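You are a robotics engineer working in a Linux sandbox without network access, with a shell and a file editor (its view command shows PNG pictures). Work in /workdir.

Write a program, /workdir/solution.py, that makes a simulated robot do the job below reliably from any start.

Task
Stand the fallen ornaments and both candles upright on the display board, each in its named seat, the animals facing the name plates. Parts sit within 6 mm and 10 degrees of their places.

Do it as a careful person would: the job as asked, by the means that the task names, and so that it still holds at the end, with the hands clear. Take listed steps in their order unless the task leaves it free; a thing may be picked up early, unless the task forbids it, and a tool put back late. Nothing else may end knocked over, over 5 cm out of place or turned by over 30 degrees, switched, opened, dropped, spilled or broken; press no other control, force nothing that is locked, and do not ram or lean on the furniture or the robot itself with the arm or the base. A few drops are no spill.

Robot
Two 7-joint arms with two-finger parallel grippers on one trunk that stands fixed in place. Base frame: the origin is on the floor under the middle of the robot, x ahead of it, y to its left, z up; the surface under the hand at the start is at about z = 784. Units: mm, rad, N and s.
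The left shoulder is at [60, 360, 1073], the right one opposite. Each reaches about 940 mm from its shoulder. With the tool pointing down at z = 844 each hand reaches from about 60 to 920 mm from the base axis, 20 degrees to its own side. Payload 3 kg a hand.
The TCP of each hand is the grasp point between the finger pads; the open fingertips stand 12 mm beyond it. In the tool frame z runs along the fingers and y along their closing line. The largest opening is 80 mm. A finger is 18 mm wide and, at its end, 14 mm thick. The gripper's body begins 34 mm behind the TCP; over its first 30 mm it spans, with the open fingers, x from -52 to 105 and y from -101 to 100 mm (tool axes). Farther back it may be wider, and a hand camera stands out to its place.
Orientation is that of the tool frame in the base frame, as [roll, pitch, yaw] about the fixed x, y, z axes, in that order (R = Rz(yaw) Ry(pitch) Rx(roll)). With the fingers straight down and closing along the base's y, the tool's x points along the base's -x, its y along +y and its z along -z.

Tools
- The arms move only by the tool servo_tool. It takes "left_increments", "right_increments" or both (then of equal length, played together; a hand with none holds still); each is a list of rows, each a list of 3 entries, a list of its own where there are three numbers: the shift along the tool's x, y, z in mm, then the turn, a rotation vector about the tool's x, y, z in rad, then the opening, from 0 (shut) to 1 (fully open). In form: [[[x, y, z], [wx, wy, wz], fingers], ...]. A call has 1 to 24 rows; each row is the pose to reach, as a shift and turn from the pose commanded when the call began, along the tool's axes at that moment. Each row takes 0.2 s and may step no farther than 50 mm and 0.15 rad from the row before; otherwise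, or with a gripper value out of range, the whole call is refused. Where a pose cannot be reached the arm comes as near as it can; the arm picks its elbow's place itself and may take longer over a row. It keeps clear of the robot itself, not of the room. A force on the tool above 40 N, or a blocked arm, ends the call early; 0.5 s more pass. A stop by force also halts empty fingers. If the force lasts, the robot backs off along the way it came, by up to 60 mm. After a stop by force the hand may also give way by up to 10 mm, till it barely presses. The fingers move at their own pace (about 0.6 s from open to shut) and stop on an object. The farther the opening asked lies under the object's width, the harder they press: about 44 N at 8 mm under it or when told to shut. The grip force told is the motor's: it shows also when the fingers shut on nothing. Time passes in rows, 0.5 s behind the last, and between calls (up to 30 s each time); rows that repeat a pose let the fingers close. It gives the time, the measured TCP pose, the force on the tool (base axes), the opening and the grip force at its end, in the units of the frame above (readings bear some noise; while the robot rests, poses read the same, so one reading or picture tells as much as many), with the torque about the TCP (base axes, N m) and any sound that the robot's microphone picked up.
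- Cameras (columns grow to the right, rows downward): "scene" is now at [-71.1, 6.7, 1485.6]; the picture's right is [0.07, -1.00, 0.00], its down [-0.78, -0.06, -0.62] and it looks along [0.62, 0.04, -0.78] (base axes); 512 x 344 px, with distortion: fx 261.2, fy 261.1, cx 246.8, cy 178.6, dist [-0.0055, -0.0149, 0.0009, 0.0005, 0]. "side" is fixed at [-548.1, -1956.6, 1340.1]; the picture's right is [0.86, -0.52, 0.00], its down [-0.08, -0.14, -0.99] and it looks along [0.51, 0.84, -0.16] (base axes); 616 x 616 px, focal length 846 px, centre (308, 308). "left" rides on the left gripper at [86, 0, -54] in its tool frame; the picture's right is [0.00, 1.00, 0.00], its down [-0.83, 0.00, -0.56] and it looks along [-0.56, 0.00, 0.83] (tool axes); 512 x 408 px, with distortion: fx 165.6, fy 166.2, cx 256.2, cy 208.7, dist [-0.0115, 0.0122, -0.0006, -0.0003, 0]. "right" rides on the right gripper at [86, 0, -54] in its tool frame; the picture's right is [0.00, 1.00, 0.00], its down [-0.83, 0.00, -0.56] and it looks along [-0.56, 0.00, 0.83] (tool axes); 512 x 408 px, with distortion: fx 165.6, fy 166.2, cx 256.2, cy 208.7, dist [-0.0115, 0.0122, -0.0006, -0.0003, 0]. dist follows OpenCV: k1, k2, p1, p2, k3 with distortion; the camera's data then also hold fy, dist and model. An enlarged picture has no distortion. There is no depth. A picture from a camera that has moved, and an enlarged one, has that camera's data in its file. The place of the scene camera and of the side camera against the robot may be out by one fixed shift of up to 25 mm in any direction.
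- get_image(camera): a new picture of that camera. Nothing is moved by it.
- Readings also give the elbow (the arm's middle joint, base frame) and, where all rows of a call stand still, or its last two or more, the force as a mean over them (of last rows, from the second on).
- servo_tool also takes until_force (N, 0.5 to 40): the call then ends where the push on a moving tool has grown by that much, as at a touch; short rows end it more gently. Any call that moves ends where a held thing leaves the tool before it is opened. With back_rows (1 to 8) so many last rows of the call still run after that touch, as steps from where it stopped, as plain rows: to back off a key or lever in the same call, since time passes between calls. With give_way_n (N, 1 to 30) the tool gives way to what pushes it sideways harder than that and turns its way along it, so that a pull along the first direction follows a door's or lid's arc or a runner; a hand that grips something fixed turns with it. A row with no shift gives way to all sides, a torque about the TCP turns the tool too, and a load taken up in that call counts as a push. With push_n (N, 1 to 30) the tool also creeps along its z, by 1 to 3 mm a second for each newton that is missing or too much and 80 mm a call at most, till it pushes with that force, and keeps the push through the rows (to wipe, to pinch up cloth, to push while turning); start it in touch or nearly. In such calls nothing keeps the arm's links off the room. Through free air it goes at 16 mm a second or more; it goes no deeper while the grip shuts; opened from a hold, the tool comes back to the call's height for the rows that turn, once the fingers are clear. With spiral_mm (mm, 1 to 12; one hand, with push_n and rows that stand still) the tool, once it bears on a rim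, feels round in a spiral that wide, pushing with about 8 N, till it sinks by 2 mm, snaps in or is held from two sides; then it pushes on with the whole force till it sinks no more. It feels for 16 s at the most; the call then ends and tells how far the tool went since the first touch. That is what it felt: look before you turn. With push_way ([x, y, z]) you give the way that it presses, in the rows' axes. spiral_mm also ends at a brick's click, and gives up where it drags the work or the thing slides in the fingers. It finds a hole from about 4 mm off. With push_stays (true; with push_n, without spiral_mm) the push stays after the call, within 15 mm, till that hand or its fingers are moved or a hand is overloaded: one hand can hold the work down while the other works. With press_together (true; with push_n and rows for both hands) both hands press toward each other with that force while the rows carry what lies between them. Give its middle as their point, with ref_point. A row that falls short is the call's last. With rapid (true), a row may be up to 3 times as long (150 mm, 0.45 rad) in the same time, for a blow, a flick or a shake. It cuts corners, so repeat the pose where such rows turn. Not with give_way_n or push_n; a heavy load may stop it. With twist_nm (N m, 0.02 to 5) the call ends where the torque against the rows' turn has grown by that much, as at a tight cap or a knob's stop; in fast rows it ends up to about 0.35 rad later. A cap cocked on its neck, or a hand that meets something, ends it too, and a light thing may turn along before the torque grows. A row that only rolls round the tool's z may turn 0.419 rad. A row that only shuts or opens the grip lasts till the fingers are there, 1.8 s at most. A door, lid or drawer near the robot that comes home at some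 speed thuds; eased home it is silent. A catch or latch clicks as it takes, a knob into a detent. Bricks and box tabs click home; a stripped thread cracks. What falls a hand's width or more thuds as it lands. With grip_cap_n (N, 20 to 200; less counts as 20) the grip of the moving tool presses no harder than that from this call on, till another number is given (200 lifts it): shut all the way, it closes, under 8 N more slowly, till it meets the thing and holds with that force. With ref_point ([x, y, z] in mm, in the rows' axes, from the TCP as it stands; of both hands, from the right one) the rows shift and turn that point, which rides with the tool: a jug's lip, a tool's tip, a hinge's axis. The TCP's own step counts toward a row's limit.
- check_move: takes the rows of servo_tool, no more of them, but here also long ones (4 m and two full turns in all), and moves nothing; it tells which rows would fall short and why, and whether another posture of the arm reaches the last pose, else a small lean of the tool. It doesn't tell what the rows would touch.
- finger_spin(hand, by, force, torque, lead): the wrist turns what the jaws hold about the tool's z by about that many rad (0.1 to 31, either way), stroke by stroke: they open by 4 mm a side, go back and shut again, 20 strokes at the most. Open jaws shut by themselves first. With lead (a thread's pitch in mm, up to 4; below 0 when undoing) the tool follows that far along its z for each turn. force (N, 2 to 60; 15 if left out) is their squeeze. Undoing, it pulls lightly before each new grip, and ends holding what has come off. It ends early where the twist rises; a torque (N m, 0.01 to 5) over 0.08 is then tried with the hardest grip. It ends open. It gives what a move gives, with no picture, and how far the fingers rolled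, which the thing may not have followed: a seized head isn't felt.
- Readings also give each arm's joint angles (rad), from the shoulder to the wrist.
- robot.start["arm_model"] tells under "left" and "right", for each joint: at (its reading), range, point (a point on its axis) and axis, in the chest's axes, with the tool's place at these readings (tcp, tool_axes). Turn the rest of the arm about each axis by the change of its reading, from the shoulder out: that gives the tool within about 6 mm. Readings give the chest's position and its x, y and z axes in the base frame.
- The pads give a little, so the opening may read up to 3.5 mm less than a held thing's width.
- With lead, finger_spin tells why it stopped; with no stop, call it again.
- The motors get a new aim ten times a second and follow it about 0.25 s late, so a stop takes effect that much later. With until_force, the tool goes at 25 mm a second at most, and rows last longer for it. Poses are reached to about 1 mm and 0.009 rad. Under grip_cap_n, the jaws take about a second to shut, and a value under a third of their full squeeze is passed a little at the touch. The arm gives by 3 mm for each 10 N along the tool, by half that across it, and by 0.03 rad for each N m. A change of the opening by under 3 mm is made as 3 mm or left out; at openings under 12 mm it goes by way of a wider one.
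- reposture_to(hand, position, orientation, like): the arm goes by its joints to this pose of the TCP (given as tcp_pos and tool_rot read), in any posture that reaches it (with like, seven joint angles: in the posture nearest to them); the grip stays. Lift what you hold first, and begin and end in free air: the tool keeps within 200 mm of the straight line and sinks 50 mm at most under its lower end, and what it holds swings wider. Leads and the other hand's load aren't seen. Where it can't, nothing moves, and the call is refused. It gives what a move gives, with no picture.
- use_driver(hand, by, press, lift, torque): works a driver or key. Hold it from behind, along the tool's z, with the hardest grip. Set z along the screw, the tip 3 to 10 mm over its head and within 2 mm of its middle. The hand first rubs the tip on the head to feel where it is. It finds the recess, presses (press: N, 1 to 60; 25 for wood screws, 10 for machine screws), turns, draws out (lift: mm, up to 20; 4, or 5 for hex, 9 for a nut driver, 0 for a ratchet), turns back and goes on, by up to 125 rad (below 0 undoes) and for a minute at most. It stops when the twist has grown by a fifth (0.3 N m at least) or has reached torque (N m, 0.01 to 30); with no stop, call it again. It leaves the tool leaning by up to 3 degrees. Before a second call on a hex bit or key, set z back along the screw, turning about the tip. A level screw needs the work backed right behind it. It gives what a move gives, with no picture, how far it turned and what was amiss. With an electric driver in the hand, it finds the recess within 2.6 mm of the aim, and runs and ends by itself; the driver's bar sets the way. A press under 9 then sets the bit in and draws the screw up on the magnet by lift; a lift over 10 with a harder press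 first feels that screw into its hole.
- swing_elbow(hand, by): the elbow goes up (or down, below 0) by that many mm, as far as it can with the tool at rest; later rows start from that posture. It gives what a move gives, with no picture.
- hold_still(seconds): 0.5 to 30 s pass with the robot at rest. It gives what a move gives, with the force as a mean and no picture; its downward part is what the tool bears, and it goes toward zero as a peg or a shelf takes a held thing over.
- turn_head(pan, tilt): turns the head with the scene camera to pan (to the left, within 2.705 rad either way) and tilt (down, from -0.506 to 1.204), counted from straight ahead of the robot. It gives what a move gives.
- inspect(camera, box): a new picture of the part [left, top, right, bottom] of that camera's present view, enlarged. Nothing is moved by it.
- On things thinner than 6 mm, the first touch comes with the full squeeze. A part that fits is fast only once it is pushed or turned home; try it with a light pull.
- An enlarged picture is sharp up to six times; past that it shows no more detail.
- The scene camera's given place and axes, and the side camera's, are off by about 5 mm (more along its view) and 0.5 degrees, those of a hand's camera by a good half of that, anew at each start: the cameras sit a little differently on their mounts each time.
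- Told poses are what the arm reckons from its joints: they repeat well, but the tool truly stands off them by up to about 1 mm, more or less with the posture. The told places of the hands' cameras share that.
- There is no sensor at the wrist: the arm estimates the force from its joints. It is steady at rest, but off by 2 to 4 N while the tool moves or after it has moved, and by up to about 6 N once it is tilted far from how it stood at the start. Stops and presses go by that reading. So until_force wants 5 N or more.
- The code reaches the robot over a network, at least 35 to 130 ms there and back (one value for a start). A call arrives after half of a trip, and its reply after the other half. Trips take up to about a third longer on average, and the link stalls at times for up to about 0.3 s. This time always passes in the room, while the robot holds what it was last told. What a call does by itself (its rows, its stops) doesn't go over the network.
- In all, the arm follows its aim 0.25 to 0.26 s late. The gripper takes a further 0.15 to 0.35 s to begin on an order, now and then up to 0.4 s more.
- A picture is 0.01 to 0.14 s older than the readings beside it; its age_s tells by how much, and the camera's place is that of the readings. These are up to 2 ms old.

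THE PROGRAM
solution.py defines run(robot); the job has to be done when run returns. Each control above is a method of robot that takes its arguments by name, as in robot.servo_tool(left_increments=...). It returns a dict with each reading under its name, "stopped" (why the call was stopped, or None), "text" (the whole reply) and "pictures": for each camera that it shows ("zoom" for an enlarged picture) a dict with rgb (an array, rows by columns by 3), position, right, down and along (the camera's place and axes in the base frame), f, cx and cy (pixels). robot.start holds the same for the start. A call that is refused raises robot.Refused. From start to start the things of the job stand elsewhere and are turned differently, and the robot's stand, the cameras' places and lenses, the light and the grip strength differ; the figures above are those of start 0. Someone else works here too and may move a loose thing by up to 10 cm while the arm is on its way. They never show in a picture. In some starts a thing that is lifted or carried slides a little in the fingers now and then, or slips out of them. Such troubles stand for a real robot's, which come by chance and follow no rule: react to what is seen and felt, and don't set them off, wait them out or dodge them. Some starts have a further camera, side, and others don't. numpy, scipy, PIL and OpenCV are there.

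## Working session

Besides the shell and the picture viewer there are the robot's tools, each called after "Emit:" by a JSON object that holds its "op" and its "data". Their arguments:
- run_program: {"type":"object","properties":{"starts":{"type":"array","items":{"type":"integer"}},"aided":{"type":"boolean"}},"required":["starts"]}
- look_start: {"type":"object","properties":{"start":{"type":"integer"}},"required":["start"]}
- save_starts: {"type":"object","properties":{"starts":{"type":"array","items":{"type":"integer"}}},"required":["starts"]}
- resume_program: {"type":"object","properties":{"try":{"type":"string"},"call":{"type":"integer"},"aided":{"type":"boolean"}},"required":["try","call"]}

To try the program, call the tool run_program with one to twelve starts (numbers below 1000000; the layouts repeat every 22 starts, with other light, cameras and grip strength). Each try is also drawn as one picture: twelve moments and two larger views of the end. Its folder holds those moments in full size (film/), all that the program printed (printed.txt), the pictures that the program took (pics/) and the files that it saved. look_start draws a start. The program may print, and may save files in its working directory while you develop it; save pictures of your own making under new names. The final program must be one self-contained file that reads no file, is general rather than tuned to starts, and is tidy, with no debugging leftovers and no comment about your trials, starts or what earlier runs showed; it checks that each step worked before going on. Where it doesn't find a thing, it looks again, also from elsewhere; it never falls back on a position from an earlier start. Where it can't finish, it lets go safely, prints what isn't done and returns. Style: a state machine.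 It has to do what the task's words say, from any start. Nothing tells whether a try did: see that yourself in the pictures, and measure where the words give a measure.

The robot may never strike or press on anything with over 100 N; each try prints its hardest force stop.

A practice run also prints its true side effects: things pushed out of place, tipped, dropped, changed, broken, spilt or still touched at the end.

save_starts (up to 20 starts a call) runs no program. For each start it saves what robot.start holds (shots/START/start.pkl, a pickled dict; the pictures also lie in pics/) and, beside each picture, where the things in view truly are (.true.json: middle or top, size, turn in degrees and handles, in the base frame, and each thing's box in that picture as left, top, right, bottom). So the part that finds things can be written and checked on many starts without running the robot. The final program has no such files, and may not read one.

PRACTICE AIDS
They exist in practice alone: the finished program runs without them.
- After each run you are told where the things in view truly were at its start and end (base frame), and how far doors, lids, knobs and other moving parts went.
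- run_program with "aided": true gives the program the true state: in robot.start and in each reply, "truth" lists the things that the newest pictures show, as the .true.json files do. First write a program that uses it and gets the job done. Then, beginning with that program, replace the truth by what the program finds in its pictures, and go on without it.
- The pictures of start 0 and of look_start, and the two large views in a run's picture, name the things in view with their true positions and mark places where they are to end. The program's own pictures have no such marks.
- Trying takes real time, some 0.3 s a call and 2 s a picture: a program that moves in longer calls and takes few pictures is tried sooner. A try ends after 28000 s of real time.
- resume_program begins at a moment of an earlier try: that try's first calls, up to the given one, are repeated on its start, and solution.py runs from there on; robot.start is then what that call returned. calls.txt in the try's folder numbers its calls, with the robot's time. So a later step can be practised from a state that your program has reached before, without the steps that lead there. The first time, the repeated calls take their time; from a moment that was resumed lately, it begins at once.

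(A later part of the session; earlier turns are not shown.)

Emit:
{"op": "run_program", "data": {"starts": [324,325,326,327,328,329,330,331,332,333,334,335], "aided": false}}

```text
start 324: the program ran to its end; ended at 1077 s after 676 calls; force stops 0; side effects: none; picture: runs/049_start324/film.png
truly, at the start (base frame, mm): room spray bottle middle [674.0, 191.0, 806.0], turned -85.0 degrees; toy panda middle [672.0, 75.0, 807.0], turned -2.0 degrees; toy rhino middle [671.0, -42.0, 809.0], turned -172.0 degrees; gold candle middle [824.0, 199.0, 809.0], turned -89.0 degrees; gold candle middle [816.0, 75.0, 815.0], turned -74.0 degrees; toy lion middle [672.0, 302.0, 803.0], turned 6.0 degrees; toy tiger middle [852.0, -52.0, 801.0], turned 171.0 degrees; artificial flower pot middle [763.0, -225.0, 877.0], turned -104.0 degrees; lighter trigger middle [472.0, 893.0, 794.0], slid to -0.0 (shut 0.0, open 7.0); candle snuffer middle [537.0, 708.0, 802.0], turned -88.0 degrees; gas lighter middle [475.0, 862.0, 794.0], turned -90.0 degrees; display board middle [518.0, 65.0, 792.0], turned -90.0 degrees
truly, at the end (base frame, mm): room spray bottle middle [529.0, 353.0, 849.0], turned 0.0 degrees; toy panda middle [515.0, 273.0, 823.0], turned 180.0 degrees; toy rhino middle [517.0, 189.0, 823.0], turned 180.0 degrees; gold candle middle [528.0, 22.0, 826.0], turned 66.0 degrees; gold candle middle [529.0, 106.0, 826.0], turned -84.0 degrees; toy lion middle [522.0, -57.0, 826.0], turned 180.0 degrees; toy tiger middle [521.0, -136.0, 825.0], turned -180.0 degrees; artificial flower pot middle [489.0, -182.0, 958.0], turned -180.0 degrees
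truly, parts that move: lighter trigger slides from 0 (shut) to 7 (open) mm: -0 at the start, -0 to -0 on the way, -0 at the end; air freshener lid catch slides from 0 (shut) to 4 (open) mm: -0 at the start, -0 to -0 on the way, -0 at the end; air freshener lid turns from 0 (shut) to 92 (open) degrees: -0 at the start, -0 to -0 on the way, -0 at the end; spray button slides from 0 (shut) to 2 (open) mm: -0 at the start, -0 to -0 on the way, -0 at the end; socket switch turns from -6 (shut) to 6 (open) degrees: -6 at the start, -6 to -6 on the way, -6 at the end; small spray bottle trigger turns from 0 (shut) to 20 (open) degrees: -0 at the start, -0 to -0 on the way, -0 at the end
lift: the panda slipped out of the right hand
choose: the panda is not where it was
choose: the panda is not where it was
the panda stands in its seat
the rhino stands in its seat
the lion stands in its seat
the spray stands in its seat
the candle stands in its seat
the candle stands in its seat
the tiger stands in its seat
the pot stands in its seat
All things stand in their seats.

start 325: the program ran to its end; ended at 1053 s after 668 calls; force stops 0; side effects: none; picture: runs/049_start325/film.png
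truly, at the start (base frame, mm): room spray bottle middle [681.0, 198.0, 806.0], turned -86.0 degrees; toy panda middle [677.0, 83.0, 807.0], turned -3.0 degrees; toy rhino middle [674.0, -34.0, 809.0], turned -173.0 degrees; gold candle middle [839.0, 149.0, 809.0], turned -82.0 degrees; gold candle middle [811.0, 63.0, 815.0], turned -82.0 degrees; toy lion middle [681.0, 310.0, 803.0], turned 5.0 degrees; toy tiger middle [860.0, -35.0, 801.0], turned 162.0 degrees; artificial flower pot middle [763.0, -225.0, 877.0], turned -104.0 degrees; lighter trigger middle [472.0, 893.0, 794.0], slid to -0.0 (shut 0.0, open 7.0); candle snuffer middle [537.0, 708.0, 802.0], turned -88.0 degrees; gas lighter middle [475.0, 862.0, 794.0], turned -90.0 degrees; display board middle [518.0, 65.0, 792.0], turned -90.0 degrees
truly, at the end (base frame, mm): room spray bottle middle [529.0, 353.0, 849.0], turned 0.0 degrees; toy panda middle [515.0, 272.0, 823.0], turned -180.0 degrees; toy rhino middle [517.0, 188.0, 823.0], turned 180.0 degrees; gold candle middle [529.0, 23.0, 826.0], turned -24.0 degrees; gold candle middle [529.0, 107.0, 826.0], turned -91.0 degrees; toy lion middle [522.0, -58.0, 826.0], turned 179.0 degrees; toy tiger middle [522.0, -133.0, 825.0], turned -180.0 degrees; artificial flower pot middle [489.0, -182.0, 958.0], turned 180.0 degrees
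truly, parts that move: lighter trigger slides from 0 (shut) to 7 (open) mm: -0 at the start, -0 to -0 on the way, -0 at the end; small spray bottle trigger turns from 0 (shut) to 20 (open) degrees: -0 at the start, -0 to -0 on the way, -0 at the end; air freshener lid catch slides from 0 (shut) to 4 (open) mm: -0 at the start, -0 to -0 on the way, -0 at the end; air freshener lid turns from 0 (shut) to 92 (open) degrees: -0 at the start, -0 to -0 on the way, -0 at the end; spray button slides from 0 (shut) to 2 (open) mm: -0 at the start, -0 to -0 on the way, -0 at the end; socket switch turns from -6 (shut) to 6 (open) degrees: -6 at the start, -6 to -6 on the way, -6 at the end
the panda stands in its seat
the lion stands in its seat
the spray stands in its seat
the candle stands in its seat
the candle stands in its seat
the rhino stands in its seat
the tiger stands in its seat
the pot stands in its seat
All things stand in their seats.

start 326: the program ran to its end; ended at 937 s after 586 calls; force stops 0; side effects: none; picture: runs/049_start326/film.png
truly, at the start (base frame, mm): room spray bottle middle [674.0, 141.0, 806.0], turned -85.0 degrees; toy panda middle [672.0, 25.0, 807.0], turned -2.0 degrees; toy rhino middle [671.0, -92.0, 809.0], turned -172.0 degrees; gold candle middle [836.0, 146.0, 809.0], turned -91.0 degrees; gold candle middle [792.0, 58.0, 815.0], turned -86.0 degrees; toy lion middle [672.0, 252.0, 803.0], turned 6.0 degrees; toy tiger middle [872.0, -87.0, 801.0], turned 167.0 degrees; artificial flower pot middle [763.0, -275.0, 877.0], turned -104.0 degrees; display board middle [518.0, 15.0, 792.0], turned -90.0 degrees; gas lighter middle [475.0, 812.0, 794.0], turned -90.0 degrees; candle snuffer middle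 [537.0, 658.0, 802.0], turned -88.0 degrees; flat tray middle [672.0, 80.0, 788.0], turned -90.0 degrees
truly, at the end (base frame, mm): room spray bottle middle [529.0, 304.0, 849.0], turned 180.0 degrees; toy panda middle [515.0, 222.0, 823.0], turned -180.0 degrees; toy rhino middle [516.0, 139.0, 823.0], turned 180.0 degrees; gold candle middle [529.0, -28.0, 826.0], turned 36.0 degrees; gold candle middle [528.0, 55.0, 826.0], turned -96.0 degrees; toy lion middle [522.0, -108.0, 826.0], turned 180.0 degrees; toy tiger middle [522.0, -186.0, 825.0], turned -179.0 degrees; artificial flower pot middle [489.0, -231.0, 958.0], turned 179.0 degrees; candle snuffer middle [537.0, 658.0, 802.0], turned -88.0 degrees
truly, parts that move: air freshener lid catch slides from 0 (shut) to 4 (open) mm: -0 at the start, -0 to -0 on the way, -0 at the end; air freshener lid turns from 0 (shut) to 92 (open) degrees: -0 at the start, -0 to -0 on the way, -0 at the end; spray button slides from 0 (shut) to 2 (open) mm: -0 at the start, -0 to -0 on the way, -0 at the end; socket switch turns from -6 (shut) to 6 (open) degrees: -6 at the start, -6 to -6 on the way, -6 at the end; small spray bottle trigger turns from 0 (shut) to 20 (open) degrees: -0 at the start, -0 to -0 on the way, -0 at the end; air freshener switch slides from 0 (shut) to 14 (open) mm: 0 at the start, 0 to 0 on the way, 0 at the end
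the panda stands in its seat
the rhino stands in its seat
the lion stands in its seat
the spray stands in its seat
the candle stands in its seat
the tiger stands in its seat
the candle stands in its seat
the pot stands in its seat
All things stand in their seats.

start 327: the program ran to its end; ended at 1164 s after 691 calls; force stops 0; side effects: none; picture: runs/049_start327/film.png
truly, at the start (base frame, mm): room spray bottle middle [682.0, 238.0, 806.0], turned -85.0 degrees; toy panda middle [680.0, 123.0, 807.0], turned -2.0 degrees; toy rhino middle [679.0, 5.0, 809.0], turned -172.0 degrees; gold candle middle [806.0, 238.0, 809.0], turned -84.0 degrees; gold candle middle [793.0, 157.0, 815.0], turned -89.0 degrees; toy lion middle [681.0, 350.0, 803.0], turned 6.0 degrees; toy tiger middle [853.0, 14.0, 801.0], turned 168.0 degrees; artificial flower pot middle [763.0, -175.0, 877.0], turned -104.0 degrees; display board middle [518.0, 115.0, 792.0], turned -90.0 degrees; flat tray middle [680.0, 177.0, 788.0], turned -90.0 degrees
truly, at the end (base frame, mm): room spray bottle middle [529.0, 404.0, 849.0], turned -90.0 degrees; toy panda middle [516.0, 322.0, 823.0], turned 180.0 degrees; toy rhino middle [516.0, 239.0, 823.0], turned 180.0 degrees; gold candle middle [530.0, 73.0, 826.0], turned 65.0 degrees; gold candle middle [529.0, 155.0, 826.0], turned -99.0 degrees; toy lion middle [522.0, -8.0, 826.0], turned 179.0 degrees; toy tiger middle [522.0, -85.0, 825.0], turned -180.0 degrees; artificial flower pot middle [489.0, -132.0, 958.0], turned 180.0 degrees
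truly, parts that move: small spray bottle trigger turns from 0 (shut) to 20 (open) degrees: -0 at the start, -0 to -0 on the way, -0 at the end; air freshener lid turns from 0 (shut) to 92 (open) degrees: -0 at the start, -0 to -0 on the way, -0 at the end; air freshener lid catch slides from 0 (shut) to 4 (open) mm: -0 at the start, -0 to -0 on the way, -0 at the end; socket switch turns from -6 (shut) to 6 (open) degrees: -6 at the start, -6 to -6 on the way, -6 at the end
the panda stands in its seat
the lion stands in its seat
the spray stands in its seat
the candle stands in its seat
the candle stands in its seat
the rhino stands in its seat
the tiger stands in its seat
the pot stands in its seat
All things stand in their seats.

start 328: the program ran to its end; ended at 1238 s after 810 calls; force stops 0; side effects: none; picture: runs/049_start328/film.png
truly, at the start (base frame, mm): room spray bottle middle [674.0, 41.0, 806.0], turned -85.0 degrees; toy panda middle [672.0, -75.0, 807.0], turned -2.0 degrees; toy rhino middle [671.0, -192.0, 809.0], turned -172.0 degrees; gold candle middle [823.0, 64.0, 809.0], turned -65.0 degrees; gold candle middle [786.0, -62.0, 815.0], turned -86.0 degrees; toy lion middle [672.0, 153.0, 803.0], turned 6.0 degrees; toy tiger middle [857.0, -184.0, 801.0], turned 163.0 degrees; artificial flower pot middle [763.0, -375.0, 877.0], turned -104.0 degrees; air freshener lid catch middle [882.0, 176.0, 992.0], slid to -0.0 (shut 0.0, open 4.0); spray button middle [899.0, 178.0, 996.0], slid to -0.0 (shut 0.0, open 2.0); air freshener lid middle [871.0, 174.0, 892.0], turned to -0.0 degrees (shut 0.0, open 92.0); flat tray middle [672.0, -20.0, 788.0], turned -90.0 degrees; air freshener middle [891.0, 177.0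, 890.0], turned -81.0 degrees; refill can middle [896.0, 176.0, 867.0], turned -75.0 degrees; display board middle [518.0, -85.0, 792.0], turned -90.0 degrees
truly, at the end (base frame, mm): room spray bottle middle [529.0, 205.0, 849.0], turned 180.0 degrees; toy panda middle [516.0, 122.0, 823.0], turned 180.0 degrees; toy rhino middle [516.0, 39.0, 823.0], turned -180.0 degrees; gold candle middle [529.0, -127.0, 826.0], turned -54.0 degrees; gold candle middle [528.0, -44.0, 826.0], turned -86.0 degrees; toy lion middle [523.0, -208.0, 826.0], turned 180.0 degrees; toy tiger middle [521.0, -285.0, 825.0], turned 180.0 degrees; artificial flower pot middle [491.0, -331.0, 958.0], turned -180.0 degrees; candle snuffer middle [537.0, 559.0, 802.0], turned -88.0 degrees
truly, parts that move: air freshener lid catch slides from 0 (shut) to 4 (open) mm: -0 at the start, -0 to -0 on the way, -0 at the end; spray button slides from 0 (shut) to 2 (open) mm: -0 at the start, -0 to -0 on the way, -0 at the end; air freshener lid turns from 0 (shut) to 92 (open) degrees: -0 at the start, -0 to -0 on the way, -0 at the end; socket switch turns from -6 (shut) to 6 (open) degrees: -6 at the start, -6 to -6 on the way, -6 at the end; air freshener switch slides from 0 (shut) to 14 (open) mm: 0 at the start, 0 to 0 on the way, 0 at the end
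the panda stands in its seat
the lion stands in its seat
the spray stands in its seat
the candle stands in its seat
the candle stands in its seat
the rhino stands in its seat
the tiger stands in its seat
the pot stands in its seat
All things stand in their seats.

start 329: the program ran to its end; ended at 1149 s after 736 calls; force stops 0; side effects: none; picture: runs/049_start329/film.png
truly, at the start (base frame, mm): room spray bottle middle [674.0, 191.0, 806.0], turned -85.0 degrees; toy panda middle [672.0, 75.0, 807.0], turned -2.0 degrees; toy rhino middle [671.0, -42.0, 809.0], turned -172.0 degrees; gold candle middle [828.0, 243.0, 809.0], turned -49.0 degrees; gold candle middle [799.0, 116.0, 815.0], turned -87.0 degrees; toy lion middle [672.0, 302.0, 803.0], turned 6.0 degrees; toy tiger middle [868.0, -25.0, 801.0], turned 154.0 degrees; artificial flower pot middle [763.0, -225.0, 877.0], turned -104.0 degrees; display board middle [518.0, 65.0, 792.0], turned -90.0 degrees; lighter trigger middle [472.0, 893.0, 794.0], slid to -0.0 (shut 0.0, open 7.0); candle snuffer middle [537.0, 708.0, 802.0], turned -88.0 degrees; gas lighter middle [475.0, 862.0, 794.0], turned -90.0 degrees; top desk drawer middle [389.0, 816.0, 647.0], slid to 0.0 (shut 0.0, open 360.0); flat tray middle [672.0, 130.0, 788.0], turned -90.0 degrees
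truly, at the end (base frame, mm): room spray bottle middle [530.0, 353.0, 849.0], turned 0.0 degrees; toy panda middle [516.0, 272.0, 823.0], turned -180.0 degrees; toy rhino middle [516.0, 189.0, 823.0], turned 180.0 degrees; gold candle middle [529.0, 22.0, 826.0], turned 5.0 degrees; gold candle middle [528.0, 106.0, 826.0], turned -18.0 degrees; toy lion middle [522.0, -58.0, 826.0], turned -180.0 degrees; toy tiger middle [520.0, -135.0, 825.0], turned -180.0 degrees; artificial flower pot middle [489.0, -182.0, 958.0], turned 180.0 degrees
truly, parts that move: lighter trigger slides from 0 (shut) to 7 (open) mm: -0 at the start, -0 to -0 on the way, -0 at the end; top desk drawer slides from 0 (shut) to 360 (open) mm: 0 at the start, 0 to 0 on the way, 0 at the end; small spray bottle trigger turns from 0 (shut) to 20 (open) degrees: -0 at the start, -0 to -0 on the way, -0 at the end; air freshener lid turns from 0 (shut) to 92 (open) degrees: -0 at the start, -0 to -0 on the way, -0 at the end; socket switch turns from -6 (shut) to 6 (open) degrees: -6 at the start, -6 to -6 on the way, -6 at the end; air freshener switch slides from 0 (shut) to 14 (open) mm: 0 at the start, 0 to 0 on the way, 0 at the end
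the panda stands in its seat
the lion stands in its seat
the spray stands in its seat
the candle stands in its seat
the candle stands in its seat
the rhino stands in its seat
the tiger stands in its seat
the pot stands in its seat
All things stand in their seats.

start 330: the program ran to its end; ended at 1092 s after 664 calls; force stops 0; side effects: none; picture: runs/049_start330/film.png
truly, at the start (base frame, mm): room spray bottle middle [678.0, 117.0, 806.0], turned -84.0 degrees; toy panda middle [678.0, 1.0, 807.0], turned -1.0 degrees; toy rhino middle [680.0, -116.0, 809.0], turned -170.0 degrees; gold candle middle [834.0, 128.0, 809.0], turned -79.0 degrees; gold candle middle [795.0, -38.0, 815.0], turned -87.0 degrees; toy lion middle [674.0, 228.0, 803.0], turned 7.0 degrees; toy tiger middle [858.0, -136.0, 801.0], turned 158.0 degrees; artificial flower pot middle [763.0, -325.0, 877.0], turned -104.0 degrees; lighter trigger middle [472.0, 793.0, 794.0], slid to -0.0 (shut 0.0, open 7.0); gas lighter middle [475.0, 762.0, 794.0], turned -90.0 degrees; display board middle [518.0, -35.0, 792.0], turned -90.0 degrees; candle snuffer middle [537.0, 608.0, 802.0], turned -88.0 degrees; sponge middle [615.0, 760.0, 800.0]; top desk drawer middle [389.0, 716.0, 647.0], slid to 0.0 (shut 0.0, open 360.0)
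truly, at the end (base frame, mm): room spray bottle middle [529.0, 254.0, 849.0], turned 180.0 degrees; toy panda middle [514.0, 172.0, 823.0], turned -180.0 degrees; toy rhino middle [516.0, 88.0, 823.0], turned 180.0 degrees; gold candle middle [529.0, 5.0, 826.0], turned -43.0 degrees; gold candle middle [528.0, -77.0, 826.0], turned -107.0 degrees; toy lion middle [522.0, -158.0, 826.0], turned -180.0 degrees; toy tiger middle [521.0, -236.0, 825.0], turned -180.0 degrees; artificial flower pot middle [489.0, -281.0, 958.0], turned 179.0 degrees; candle snuffer middle [537.0, 608.0, 802.0], turned -88.0 degrees
truly, parts that move: lighter trigger slides from 0 (shut) to 7 (open) mm: -0 at the start, -0 to -0 on the way, -0 at the end; top desk drawer slides from 0 (shut) to 360 (open) mm: 0 at the start, 0 to 0 on the way, 0 at the end; air freshener lid turns from 0 (shut) to 92 (open) degrees: -0 at the start, -0 to -0 on the way, -0 at the end; air freshener lid catch slides from 0 (shut) to 4 (open) mm: -0 at the start, -0 to -0 on the way, -0 at the end; socket switch turns from -6 (shut) to 6 (open) degrees: -6 at the start, -6 to -6 on the way, -6 at the end; small spray bottle trigger turns from 0 (shut) to 20 (open) degrees: -0 at the start, -0 to -0 on the way, -0 at the end; spray button slides from 0 (shut) to 2 (open) mm: -0 at the start, -0 to -0 on the way, -0 at the end
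the panda stands in its seat
the rhino stands in its seat
the lion stands in its seat
the spray stands in its seat
the candle stands in its seat
the tiger stands in its seat
the candle stands in its seat
the pot stands in its seat
All things stand in their seats.

start 331: the program ran to its end; ended at 1064 s after 639 calls; force stops 0; side effects: none; picture: runs/049_start331/film.png
truly, at the start (base frame, mm): room spray bottle middle [673.0, 214.0, 806.0], turned -86.0 degrees; toy panda middle [670.0, 99.0, 807.0], turned -3.0 degrees; toy rhino middle [668.0, -19.0, 809.0], turned -172.0 degrees; gold candle middle [840.0, 207.0, 809.0], turned -89.0 degrees; gold candle middle [813.0, 97.0, 815.0], turned -61.0 degrees; toy lion middle [673.0, 326.0, 803.0], turned 5.0 degrees; toy tiger middle [852.0, -15.0, 801.0], turned 171.0 degrees; artificial flower pot middle [763.0, -225.0, 877.0], turned -104.0 degrees; lighter trigger middle [472.0, 893.0, 794.0], slid to -0.0 (shut 0.0, open 7.0); candle snuffer middle [537.0, 708.0, 802.0], turned -88.0 degrees; gas lighter middle [475.0, 862.0, 794.0], turned -90.0 degrees; display board middle [518.0, 65.0, 792.0], turned -90.0 degrees; top desk drawer middle [389.0, 816.0, 647.0], slid to 0.0 (shut 0.0, open 360.0)
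truly, at the end (base frame, mm): room spray bottle middle [529.0, 354.0, 849.0], turned 0.0 degrees; toy panda middle [515.0, 272.0, 823.0], turned 179.0 degrees; toy rhino middle [516.0, 190.0, 823.0], turned 179.0 degrees; gold candle middle [529.0, 23.0, 826.0], turned -54.0 degrees; gold candle middle [528.0, 106.0, 826.0], turned -61.0 degrees; toy lion middle [522.0, -58.0, 826.0], turned 180.0 degrees; toy tiger middle [521.0, -136.0, 825.0], turned -179.0 degrees; artificial flower pot middle [488.0, -182.0, 958.0], turned -180.0 degrees
truly, parts that move: lighter trigger slides from 0 (shut) to 7 (open) mm: -0 at the start, -0 to -0 on the way, -0 at the end; top desk drawer slides from 0 (shut) to 360 (open) mm: 0 at the start, 0 to 0 on the way, 0 at the end; air freshener lid turns from 0 (shut) to 92 (open) degrees: -0 at the start, -0 to -0 on the way, -0 at the end; socket switch turns from -6 (shut) to 6 (open) degrees: -6 at the start, -6 to -6 on the way, -6 at the end; air freshener lid catch slides from 0 (shut) to 4 (open) mm: -0 at the start, -0 to -0 on the way, -0 at the end; spray button slides from 0 (shut) to 2 (open) mm: -0 at the start, -0 to -0 on the way, -0 at the end; air freshener switch slides from 0 (shut) to 14 (open) mm: 0 at the start, 0 to 0 on the way, 0 at the end
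the panda stands in its seat
the lion stands in its seat
the spray stands in its seat
the candle stands in its seat
the candle stands in its seat
the rhino stands in its seat
the tiger stands in its seat
the pot stands in its seat
All things stand in their seats.

start 332: the program ran to its end; ended at 1118 s after 689 calls; force stops 0; side effects: none; picture: runs/049_start332/film.png
truly, at the start (base frame, mm): room spray bottle middle [681.0, 213.0, 806.0], turned -84.0 degrees; toy panda middle [680.0, 98.0, 807.0], turned -1.0 degrees; toy rhino middle [681.0, -19.0, 809.0], turned -171.0 degrees; gold candle middle [822.0, 230.0, 809.0], turned -84.0 degrees; gold candle middle [816.0, 81.0, 815.0], turned -113.0 degrees; toy lion middle [678.0, 325.0, 803.0], turned 6.0 degrees; toy tiger middle [851.0, -22.0, 801.0], turned 164.0 degrees; artificial flower pot middle [763.0, -225.0, 877.0], turned -104.0 degrees; display board middle [518.0, 65.0, 792.0], turned -90.0 degrees; flat tray middle [680.0, 152.0, 788.0], turned -89.0 degrees; lighter trigger middle [472.0, 893.0, 794.0], slid to -0.0 (shut 0.0, open 7.0); candle snuffer middle [537.0, 709.0, 802.0], turned -88.0 degrees; gas lighter middle [475.0, 863.0, 794.0], turned -90.0 degrees
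truly, at the end (base frame, mm): room spray bottle middle [530.0, 354.0, 849.0], turned 0.0 degrees; toy panda middle [515.0, 273.0, 823.0], turned 179.0 degrees; toy rhino middle [517.0, 189.0, 823.0], turned 180.0 degrees; gold candle middle [529.0, 23.0, 826.0], turned -55.0 degrees; gold candle middle [529.0, 106.0, 826.0], turned -113.0 degrees; toy lion middle [521.0, -58.0, 826.0], turned -180.0 degrees; toy tiger middle [521.0, -134.0, 825.0], turned -180.0 degrees; artificial flower pot middle [489.0, -183.0, 958.0], turned 180.0 degrees
truly, parts that move: lighter trigger slides from 0 (shut) to 7 (open) mm: -0 at the start, -0 to -0 on the way, -0 at the end; air freshener lid turns from 0 (shut) to 92 (open) degrees: -0 at the start, -0 to -0 on the way, -0 at the end; air freshener switch slides from 0 (shut) to 14 (open) mm: 0 at the start, 0 to 0 on the way, 0 at the end; socket switch turns from -6 (shut) to 6 (open) degrees: -6 at the start, -6 to -6 on the way, -6 at the end
the panda stands in its seat
pass_on: the right hand met something on its way to the lion
the lion stands in its seat
the spray stands in its seat
the candle stands in its seat
the candle stands in its seat
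the rhino stands in its seat
the tiger stands in its seat
the pot stands in its seat
All things stand in their seats.

start 333: the program ran to its end; ended at 1646 s after 1043 calls; force stops 0; side effects: none; picture: runs/049_start333/film.png
truly, at the start (base frame, mm): room spray bottle middle [679.0, 190.0, 806.0], turned -85.0 degrees; toy panda middle [677.0, 75.0, 807.0], turned -2.0 degrees; toy rhino middle [677.0, -43.0, 809.0], turned -171.0 degrees; gold candle middle [833.0, 207.0, 809.0], turned -86.0 degrees; gold candle middle [809.0, 63.0, 815.0], turned -107.0 degrees; toy lion middle [677.0, 302.0, 803.0], turned 6.0 degrees; toy tiger middle [852.0, -46.0, 801.0], turned 165.0 degrees; artificial flower pot middle [763.0, -225.0, 877.0], turned -104.0 degrees; lighter trigger middle [472.0, 893.0, 794.0], slid to -0.0 (shut 0.0, open 7.0); candle snuffer middle [537.0, 709.0, 802.0], turned -88.0 degrees; gas lighter middle [475.0, 863.0, 794.0], turned -90.0 degrees; top desk drawer middle [389.0, 816.0, 647.0], slid to 0.0 (shut 0.0, open 360.0); display board middle [518.0, 65.0, 792.0], turned -90.0 degrees
truly, at the end (base frame, mm): room spray bottle middle [529.0, 354.0, 849.0], turned -1.0 degrees; toy panda middle [516.0, 271.0, 823.0], turned 179.0 degrees; toy rhino middle [514.0, 192.0, 823.0], turned 180.0 degrees; gold candle middle [892.0, 222.0, 809.0], turned -60.0 degrees; gold candle middle [529.0, 106.0, 826.0], turned -58.0 degrees; toy lion middle [522.0, -58.0, 826.0], turned 179.0 degrees; toy tiger middle [521.0, -133.0, 825.0], turned 180.0 degrees; artificial flower pot middle [489.0, -182.0, 958.0], turned 179.0 degrees
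truly, parts that move: lighter trigger slides from 0 (shut) to 7 (open) mm: -0 at the start, -0 to -0 on the way, -0 at the end; top desk drawer slides from 0 (shut) to 360 (open) mm: 0 at the start, 0 to 0 on the way, 0 at the end; air freshener lid turns from 0 (shut) to 92 (open) degrees: -0 at the start, -0 to -0 on the way, -0 at the end; socket switch turns from -6 (shut) to 6 (open) degrees: -6 at the start, -6 to -6 on the way, -6 at the end; air freshener lid catch slides from 0 (shut) to 4 (open) mm: -0 at the start, -0 to -0 on the way, -0 at the end; spray button slides from 0 (shut) to 2 (open) mm: -0 at the start, -0 to -0 on the way, -0 at the end
place: the panda slipped out of the left hand
the panda stands in its seat
lift: the rhino slipped out of the left hand
the lion stands in its seat
the spray stands in its seat
the candle stands in its seat
the tiger stands in its seat
the candle stands in its seat
the candle stands in its seat
the pot stands in its seat
the pot stands in its seat
the pot stands in its seat
Not done: candle

start 334: the program ran to its end; ended at 1240 s after 765 calls; force stops 0; side effects: none; picture: runs/049_start334/film.png
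truly, at the start (base frame, mm): room spray bottle middle [675.0, 187.0, 806.0], turned -84.0 degrees; toy panda middle [675.0, 72.0, 807.0], turned -1.0 degrees; toy rhino middle [677.0, -45.0, 809.0], turned -170.0 degrees; gold candle middle [823.0, 206.0, 809.0], turned -110.0 degrees; gold candle middle [830.0, 116.0, 815.0], turned -69.0 degrees; toy lion middle [671.0, 299.0, 803.0], turned 7.0 degrees; toy tiger middle [862.0, -24.0, 801.0], turned 156.0 degrees; artificial flower pot middle [763.0, -225.0, 877.0], turned -104.0 degrees; lighter trigger middle [472.0, 893.0, 794.0], slid to -0.0 (shut 0.0, open 7.0); candle snuffer middle [537.0, 708.0, 802.0], turned -88.0 degrees; gas lighter middle [475.0, 862.0, 794.0], turned -90.0 degrees
truly, at the end (base frame, mm): room spray bottle middle [529.0, 353.0, 849.0], turned 0.0 degrees; toy panda middle [516.0, 272.0, 823.0], turned 180.0 degrees; toy rhino middle [516.0, 189.0, 823.0], turned 180.0 degrees; gold candle middle [528.0, 22.0, 826.0], turned -63.0 degrees; gold candle middle [529.0, 105.0, 826.0], turned -82.0 degrees; toy lion middle [522.0, -58.0, 826.0], turned 180.0 degrees; toy tiger middle [521.0, -134.0, 825.0], turned 180.0 degrees; artificial flower pot middle [490.0, -181.0, 958.0], turned 180.0 degrees
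truly, parts that move: lighter trigger slides from 0 (shut) to 7 (open) mm: -0 at the start, -0 to -0 on the way, -0 at the end; air freshener lid turns from 0 (shut) to 92 (open) degrees: -0 at the start, -0 to -0 on the way, -0 at the end; socket switch turns from -6 (shut) to 6 (open) degrees: -6 at the start, -6 to -6 on the way, -6 at the end; small spray bottle trigger turns from 0 (shut) to 20 (open) degrees: -0 at the start, -0 to -0 on the way, -0 at the end; air freshener lid catch slides from 0 (shut) to 4 (open) mm: -0 at the start, -0 to -0 on the way, -0 at the end
place: the panda slipped out of the left hand
the lion stands in its seat
the panda stands in its seat
the spray stands in its seat
the candle stands in its seat
the candle stands in its seat
the rhino stands in its seat
the tiger stands in its seat
the pot stands in its seat
All things stand in their seats.

start 335: the program ran to its end; ended at 1092 s after 677 calls; force stops 0; side effects: none; picture: runs/049_start335/film.png
truly, at the start (base frame, mm): room spray bottle middle [677.0, 185.0, 806.0], turned -84.0 degrees; toy panda middle [677.0, 70.0, 807.0], turned -1.0 degrees; toy rhino middle [678.0, -48.0, 809.0], turned -171.0 degrees; gold candle middle [841.0, 238.0, 809.0], turned -116.0 degrees; gold candle middle [798.0, 65.0, 815.0], turned -94.0 degrees; toy lion middle [674.0, 297.0, 803.0], turned 6.0 degrees; toy tiger middle [869.0, -29.0, 801.0], turned 165.0 degrees; artificial flower pot middle [763.0, -225.0, 877.0], turned -104.0 degrees; display board middle [518.0, 65.0, 792.0], turned -90.0 degrees; candle snuffer middle [537.0, 708.0, 802.0], turned -88.0 degrees; gas lighter middle [475.0, 862.0, 794.0], turned -90.0 degrees
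truly, at the end (base frame, mm): room spray bottle middle [530.0, 354.0, 849.0], turned 0.0 degrees; toy panda middle [515.0, 272.0, 823.0], turned 180.0 degrees; toy rhino middle [517.0, 189.0, 823.0], turned 180.0 degrees; gold candle middle [528.0, 24.0, 826.0], turned -144.0 degrees; gold candle middle [528.0, 106.0, 826.0], turned -104.0 degrees; toy lion middle [522.0, -57.0, 826.0], turned -180.0 degrees; toy tiger middle [521.0, -133.0, 825.0], turned 180.0 degrees; artificial flower pot middle [488.0, -181.0, 958.0], turned -180.0 degrees
truly, parts that move: air freshener lid turns from 0 (shut) to 92 (open) degrees: -0 at the start, -0 to -0 on the way, -0 at the end; spray button slides from 0 (shut) to 2 (open) mm: -0 at the start, -0 to -0 on the way, -0 at the end; socket switch turns from -6 (shut) to 6 (open) degrees: -6 at the start, -6 to -6 on the way, -6 at the end; small spray bottle trigger turns from 0 (shut) to 20 (open) degrees: -0 at the start, -0 to -0 on the way, -0 at the end; air freshener lid catch slides from 0 (shut) to 4 (open) mm: -0 at the start, -0 to -0 on the way, -0 at the end
the panda stands in its seat
the lion stands in its seat
the spray stands in its seat
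the candle stands in its seat
the rhino stands in its seat
the candle stands in its seat
the tiger stands in its seat
the pot stands in its seat
All things stand in their seats.
```

View /workdir/runs/049_start333/film.png

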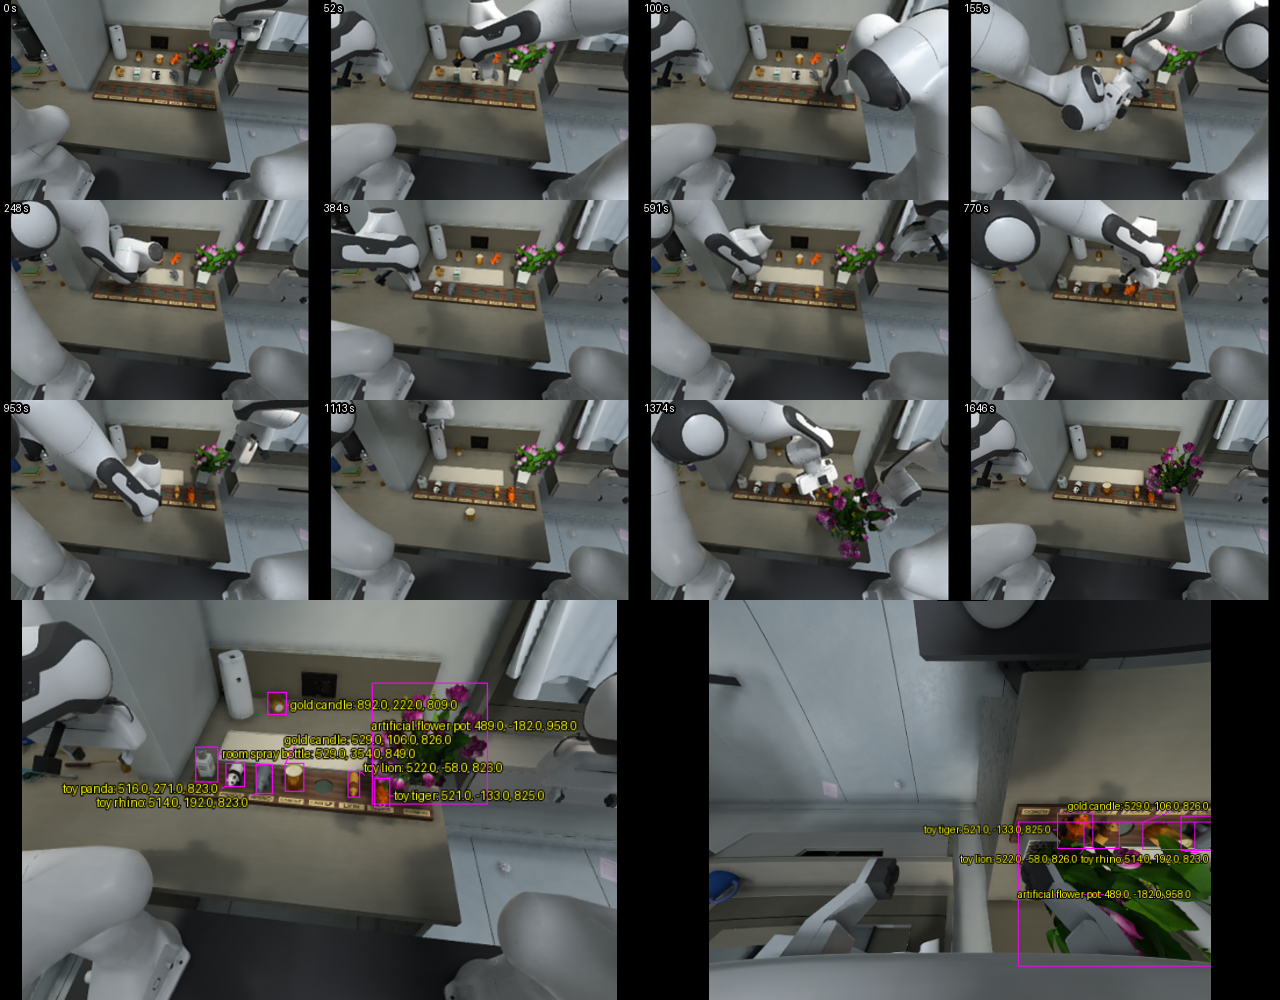

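```bash
cd /workdir; python3 tools/pm.py 049_start333 | tr -d ',[]'; ls runs/049_start333/film; sed -n 1,1043p runs/049_start333/calls.txt | awk '{printf "%s", substr($4,1,1); if (NR%50==0) printf " %d %s\n", NR, $2}'
```

```text
1 8 12 15 19 21 28 31 35 38 42 45 47 48 49 50 51 52 53 54 56 57 58 59 61 62 63 67 71 85 86 90 101 117 118 137 138 139 143 151 165 166 183 185 186 188 189 196 197 201 202 207 208 212 216 230 231 247 249 250 252 253 262 263 264 267 271 272 276 279 291 292 309 311 312 314 315 321 322 325 326 331 332 337 340 351 352 353 354 356 357 359 360 366 367 371 372 379 380 382 384 396 398 399 410 412 413 415 416 422 423 426 427 435 436 440 443 453 455 456 458 459 465 466 469 470 475 476 480 485 490 494 507 508 521 523 524 534 536 537 539 540 546 547 550 551 557 558 563 567 569 574 585 587 588 590 592 598 599 602 603 609 610 614 621 627 631 635 638 641 651 653 654 656 657 663 664 667 668 673 674 678 682 684 686 695 697 698 700 701 707 708 711 712 717 718 722 726 730 732 740 742 743 745 746 752 753 756 757 762 763 768 772 774 776 784 786 787 789 790 796 797 800 801 806 807 812 816 817 820 828 834 835 841 842 848 849 864 866 867 869 870 872 873 879 880 883 884 892 893 897 901 902 905 907 912 913 918 920 921 923 924 930 931 935 936 941 942 943 944 948 952 953 955 957 962 963 968 970 971 973 974 981 982 985 986 993 994 995 999 1003 1004 1007 1009 1014 1015 1020 1022 1023 1025 1026 1028 1029 1036 1037 1040 1041 1046 1047 1048 1049 1053 1057 1058 1060 1062 1067 1068 1074 1076 1077 1079 1080 1087 1088 1091 1092 1099 1100 1101 1105
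00_0s.png
01_52s.png
02_100s.png
03_155s.png
04_248s.png
05_384s.png
06_591s.png
07_770s.png
08_953s.png
09_1113s.png
10_1374s.png
11_1646s.png
irrrrrirrirrirririrrrrirrirririrrirriiiiiiiiiiiiii 50 72.3
iirrirrissssssssrriirrirrrsrrrrissssrrsrrrrriissss 100 162.7
srrrrrrrssrriiirrirrrrrrissssrrsrrrriisssssrrrrrrs 150 254.4
rrisiisiisssssiissiirrrriirrisrrisssssrrrrrriissss 200 335.3
srrrrrrsrrisiisiirrsssrriiirrirriirrrisrissssrrsrr 250 421.2
riissssssrrrrrsrrisiisiisssssiissiirrrriirrrisriss 300 493.2
ssrrsrriiiisiisiisssssiissiirrsrrriiririssssrrrrrr 350 577.5
isiirrrrrrrrrisiisiisssssiissiirrrrrriirrrisrissss 400 650.0
rrrrisiisiisssssiissiirrrriirrrirrrirrrrisrrisssss 450 726.2
rrsrrriisssssrrrrsrrisiirrrrrrrrisiisiisssssiissii 500 794.9
rrrrriirrrirrririrsrrissssrrsrrrisiisiisssssiissii 550 866.3
rrrrriirrrisssrrrisrrrirrrirrrirrisrissssrsrrisiis 600 958.3
iisssssiissiirrrriirrrirrriririssssrrrisiisiisssss 650 1025.1
iissiirrrriirrrirrrirririssssrrrisiisiisssssiissii 700 1097.5
rrrriirrrirrriririssssrrrisiisiisssssiissiirrrriir 750 1173.1
rrirrriirrirrsrrrrisssssiirrrrriirrrriisssssrrrrrr 800 1260.5
rrrisiisiisiisssssiissiirrrrrriirrrirrriirririssss 850 1342.5
iirrrrisiisiisssssiissiirrrriiiirrrirrriiririssssi 900 1422.8
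irrrrisiisiisssssiissiirrrrrriiirrrirrriirririssss 950 1502.4
iirrrrisiisiisiisssssiissiirrrriiiirrrirrriiririss 1000 1581.4
ssiirrrrrisiisiisssssiissiirrrrrriiirrrirrr
```

```bash
cd /workdir && sed -n 75,262p src/35_shapes.py | grep -n "def grasps" -B1 -A42 | cut -d- -f2- | cut -c1-140 | head -80; grep -n '"candle": Shape' -A9 src/35_shapes.py; grep -n "^def " src/35_shapes.py; cat dev/drop.py | head -40
```

```text
83:    def grasps(self):
        """All ways to grip along the grips that keep the hand clear of the thing."""
        found = []
        for point, closing, angles, cost, rough in self.grips:
            across = unit(np.cross(closing, np.cross(-Z if abs(closing[2]) < 0.7 else Y, closing)))
            for angle, flip, (depth, toll) in itertools.product(angles, (1, -1), DEPTHS):
                tool = backed(tool_pose(point, turn(closing, angle) @ across, closing * flip), FINGERTIP - depth)
                balls = move_balls(inverse(tool), self.balls)
                outside = np.maximum(np.abs(balls[:, [0, 2]] - (0, PAD_MIDDLE)) - 9, 0)
                bulge = balls[:, 3] ** 2 - (outside ** 2).sum(1)
                sides, bulge = balls[bulge > 0, 1], np.sqrt(bulge[bulge > 0])
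                if not len(sides):
                    continue
                low, high = (sides - bulge).min(), (sides + bulge).max()
                grasp = Grasp(tool @ pose(None, Y * (low + high) / 2), high - low, cost + toll, rough)
                balls[:, 1] -= (low + high) / 2
                swept = np.vstack([balls + (0, 0, back, 0) for back in (0, 8, 16, 28)])
                slack = (Gripper.at(grasp.opening).boxes.distance(swept[:, :3]) - swept[:, 3]).min()
                pinched = (Gripper.at(grasp.width + 1).boxes.distance(balls[:, :3]) - balls[:, 3]).min()
                if slack > 1.5 and pinched > -0.5 and abs(low + high) < 10:
                    grasp.cost += max(0, 4 - slack) / 3
                    found.append(grasp)
        return found


def animal_grips(waist, height, hip, shoulder, feet):
    """Across the flanks, from back to belly between the legs, or from back to feet. Places are along the body."""
    grips = [((waist, 0, height), Y, ALL_ROUND, 0)]
    grips += [((x, 0, height - 2), Y, range(-40, 41, 10), abs(x - waist) / 40)
              for x in (hip, (hip + waist) / 2, (waist + shoulder) / 2, shoulder)]
    for roll in range(-30, 31, 10):
        closing = turn(X, roll) @ Z
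        grips += [((waist - back, 0, height), closing, SIDEWAYS, abs(roll) / 100 + back / 20) for back in (0, 3)]
        grips += [((x, 0, height) - 9 * closing, closing, SIDEWAYS, 0.5 + abs(roll) / 50) for x in feet if abs(roll) < 30]
    return grips + [((waist, 0, height), turn(X, roll) @ Z, ALL_ROUND[::2], 2) for roll in (-75, -60, -45, 45, 60, 75)]


def limb_grips(head, legs):
    """By the head, which is at (x, z), or across a pair of legs."""
    closings = [turn(Y, pitch) @ Z for pitch in (-40, -20, 0, 20, 40)] + [turn(X, roll) @ Z for roll in (-60, -30, 30, 60, 90)]
    grips = [((head[0], 0, head[1]), closing, abs(closing[1])) for closing in closings]
    grips += [((x, 0, 9), Y, 2) for x in legs]
    return [(point, closing, ALL_ROUND[::2], cost) for point, closing, cost in grips]
263:    "candle": Shape(
264-        [("gold", ROUND, [(19.65, 0, 4.6, 4.6), (24.8, 0, 62.0, 0.5)])],
265-        "gold", ((0, 0), (-88, 0), (180, 0)),
266-        [((0, 0, z), X, HALF_ROUND, abs(z - 33) / 40) for z in (31, 40, 47)] + [((0, 0, 31), Z, (0,), 1.0)],
267-        [((0, 0, 31), turn(Y, skew) @ X, range(50, 131, 20), abs(skew) / 15) for skew in (-30, -15, 15, 30)]
268-        + [((0, 0, 31), turn(axis, skew) @ Z, (0,), abs(skew) / 15) for axis in (X, Y) for skew in (-10, 10)],
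269-        folds=12, discs=((0, 15.0, -1), (62.5, 22.4, 1))),
270-    "spray": Shape([
271-        ("green", SQUARE, [(13.7, 0, 3.6, 3.6), (13.9, 0, 27.5, 3.7)]),
272-        ("white", SQUARE, [(13.5, 0, 29.5, 4.1), (13.65, 0, 78.1, 4.4)]),
182:def animal_grips(waist, height, hip, shoulder, feet):
194:def limb_grips(head, legs):
202:def pot_grips(heights, leans):
208:def pot_creases():

# ---- experiment: let things fall at chosen moments
import os
START=int(os.getcwd().split('start')[-1].split('_')[0])
DROPS=list(PLAN.get(START,()))
def maybe_drop(hand,moment):
    if hand.load and (hand.load.name,moment) in DROPS:
        DROPS.remove((hand.load.name,moment)); log('   DROP',hand.load.name,moment,six(hand.load_pose).round())
        hand.open(80); hand.cell.call('hold_still',seconds=1.5); hand.shut(); hand.check({'stopped':None})
_tr=Hand.travel
def travel(s,goal,tool=None):
    state=TAG[0].split()[0]
    if s.load and (s.load.name,'mid '+state) in DROPS:
        s.withdraw(); way=[s.joints]+s.find_way(goal,s.cell.obstacles(s)); k=(len(way)-1)//2
        for a,b in zip(way[:k],way[1:k+1]): s.hop(a,b)
        s.hop(way[k],(way[k]+way[k+1])/2); maybe_drop(s,'mid '+state)
    _tr(s,goal,tool); maybe_drop(s,state)
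Hand.travel=travel
```

```bash
cd /workdir && python3 tools/pm.py 049_start333 47 216 276 485 490 494 563 567 569 574
```

```text
10
```

View /workdir/viz/m.png

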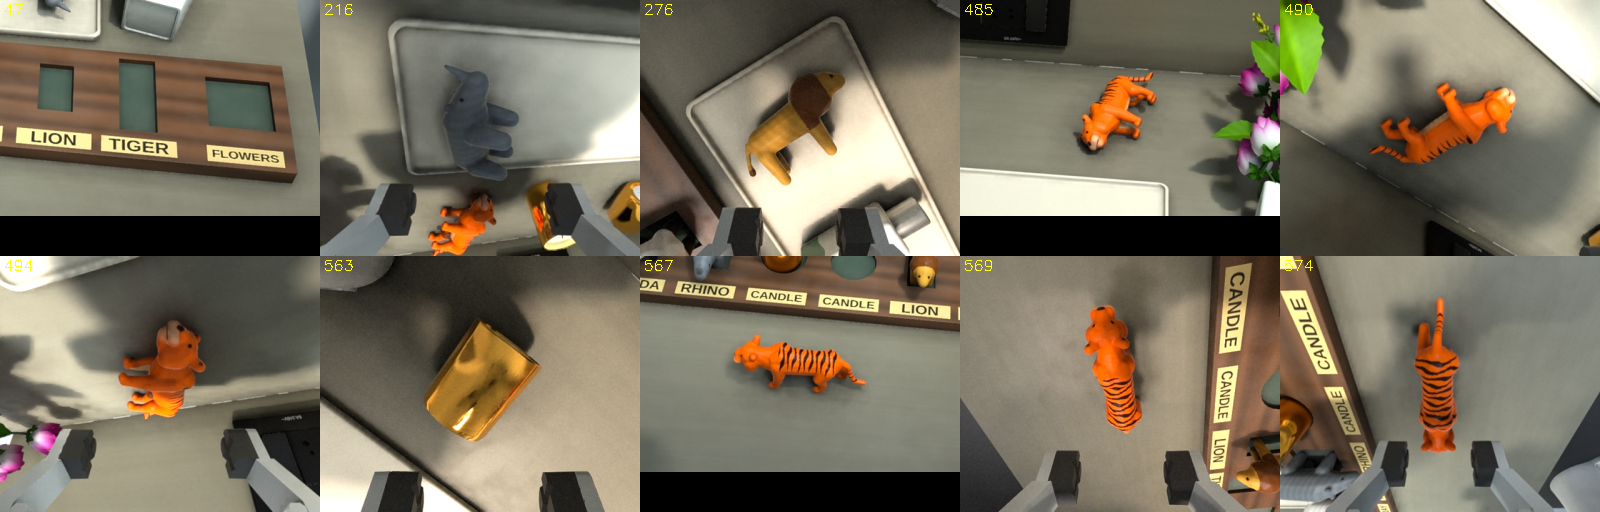

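```bash
cd /workdir && python3 - <<'EOF'
import json,glob
seen={}
for f in sorted(glob.glob('shots/*/pics/*.true.json')):
    n=int(f.split('/')[1])%22
    for t in json.load(open(f))['things']:
        if t['name']=='air freshener': seen[n]=t.get('centre') or t.get('middle')
print(seen)
EOF
ls runs | grep -E "start(3|25|47|113|201|311|333)$"; ls shots | tr '\n' ' '
```

```text
{12: [877.0, 165.0, 890.0], 13: [899.0, 219.0, 890.0]}
025_start3
029_start3
031_start3
032_start25
033_start113
034_start113
036_start3
037_start47
038_start201
041_start311
049_start333
0 1 10 11 12 13 14 15 16 17 18 19 2 20 21 22 23 24 25 26 27 28 29 3 30 303 31 32 33 34 35 36 37 38 39 4 5 6 7 8 9 
```

```bash
cd /workdir && nproc && cat > dev/wall.py <<'EOF'
def wall_cell(run='037_start47'):
    d=load_rec(run); i=len(d['views'])-1
    c=cell_at(d,i,int(run.split('start')[1])%22)
    start=[r for r in d['views'] if all(p is not None for _,p in r['things'])][0]
    c.things[-1].pose=shifted(start['things'][-1][1],(-15,-50,0)); c.things[-1].seat=None
    return c
def lay(c,t,x,y,yaw,rest=1):
    f=t.shape.resting(turn(Z,yaw)@t.shape.rests[rest],(0,0,0)); ce=apply(f,t.shape.centre)
    t.pose=shifted(f,(x-ce[0],y-ce[1],TABLE_HEIGHT+1)); t.seat=None
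def verdict(c,t):
    for name,p in (('S',WAYS_TO_SEAT),('l',LAY),('s',SHIFT),('c',CLEAR)):
        if plan_pick(c,t,p): return name
    return '#'
if __name__=='__main__' and len(sys.argv)>1 and sys.argv[1]=='one':
    c=wall_cell(); t=c.things[5]; print(c.freshener[:3,3],c.room[:3,3])
    lay(c,t,892,222,-60); print(t.pose[:3,2],t.centre)
    t0=time.time(); print(verdict(c,t),time.time()-t0)
    g,f,w,cost=pick_options(c,t,True); print(len(g),np.isfinite(cost).sum())
    o=pick_obstacles(c,t)
    gaps=np.array([clearance(o,np.concatenate([w[k:k+1],shifted(w[k:k+1,-1:],Z*30)],1),g[k].opening)[0] for k in range(len(g))])
    for k in np.argsort(-gaps)[:12]:
        T=w[k,-1]; print(gaps[k].round(1),cost[k].round(1),g[k].rough,round(g[k].width),'z',T[:3,2],'y',T[:3,1],T[:3,3].round(),[np.isfinite(h.arm.postures(T[None])[1]).any() for h in c.hands.values()])
EOF
tools/run.sh dev/wall.py one
```

```text
2
[839.79 335.42 785.4 ] [516.87  65.59 802.34]
[0.87 0.5  0.03] [892.   222.   810.17]
# 1.1946759223937988
319 0
-7.8 inf False 50 z [ 0.68  0.39 -0.62] y [ 0.5  -0.87  0.  ] [887. 219. 814.] [np.True_, np.False_]
-12.4 inf False 50 z [ 0.58  0.33 -0.74] y [ 0.5  -0.87  0.  ] [888. 220. 815.] [np.True_, np.False_]
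-12.4 inf False 50 z [ 0.58  0.33 -0.74] y [-0.5   0.87 -0.  ] [888. 220. 815.] [np.True_, np.False_]
-18.9 inf False 50 z [ 0.46  0.26 -0.85] y [-0.5   0.87 -0.  ] [889. 220. 816.] [np.True_, np.False_]
-18.9 inf False 50 z [ 0.46  0.26 -0.85] y [ 0.5  -0.87  0.  ] [889. 220. 816.] [np.True_, np.False_]
-19.5 inf False 50 z [ 0.46  0.26 -0.85] y [-0.5   0.87 -0.  ] [890. 221. 813.] [np.True_, np.False_]
-19.5 inf False 50 z [ 0.46  0.26 -0.85] y [ 0.5  -0.87  0.  ] [890. 221. 813.] [np.True_, np.False_]
-22.0 inf True 68 z [ 0.03  0.02 -1.  ] y [-0.    1.    0.02] [892. 222. 810.] [np.False_, np.False_]
-22.0 inf True 68 z [ 0.03  0.02 -1.  ] y [-0.    1.    0.02] [892. 222. 813.] [np.False_, np.False_]
-22.0 inf True 68 z [ 0.03  0.02 -1.  ] y [-0.    1.    0.02] [892. 222. 817.] [np.False_, np.False_]
-23.6 inf False 50 z [ 0.46  0.26 -0.85] y [-0.5   0.87 -0.  ] [897. 225. 816.] [np.True_, np.False_]
-24.0 inf False 50 z [ 0.32  0.19 -0.93] y [-0.5   0.87 -0.  ] [890. 221. 816.] [np.True_, np.False_]
```

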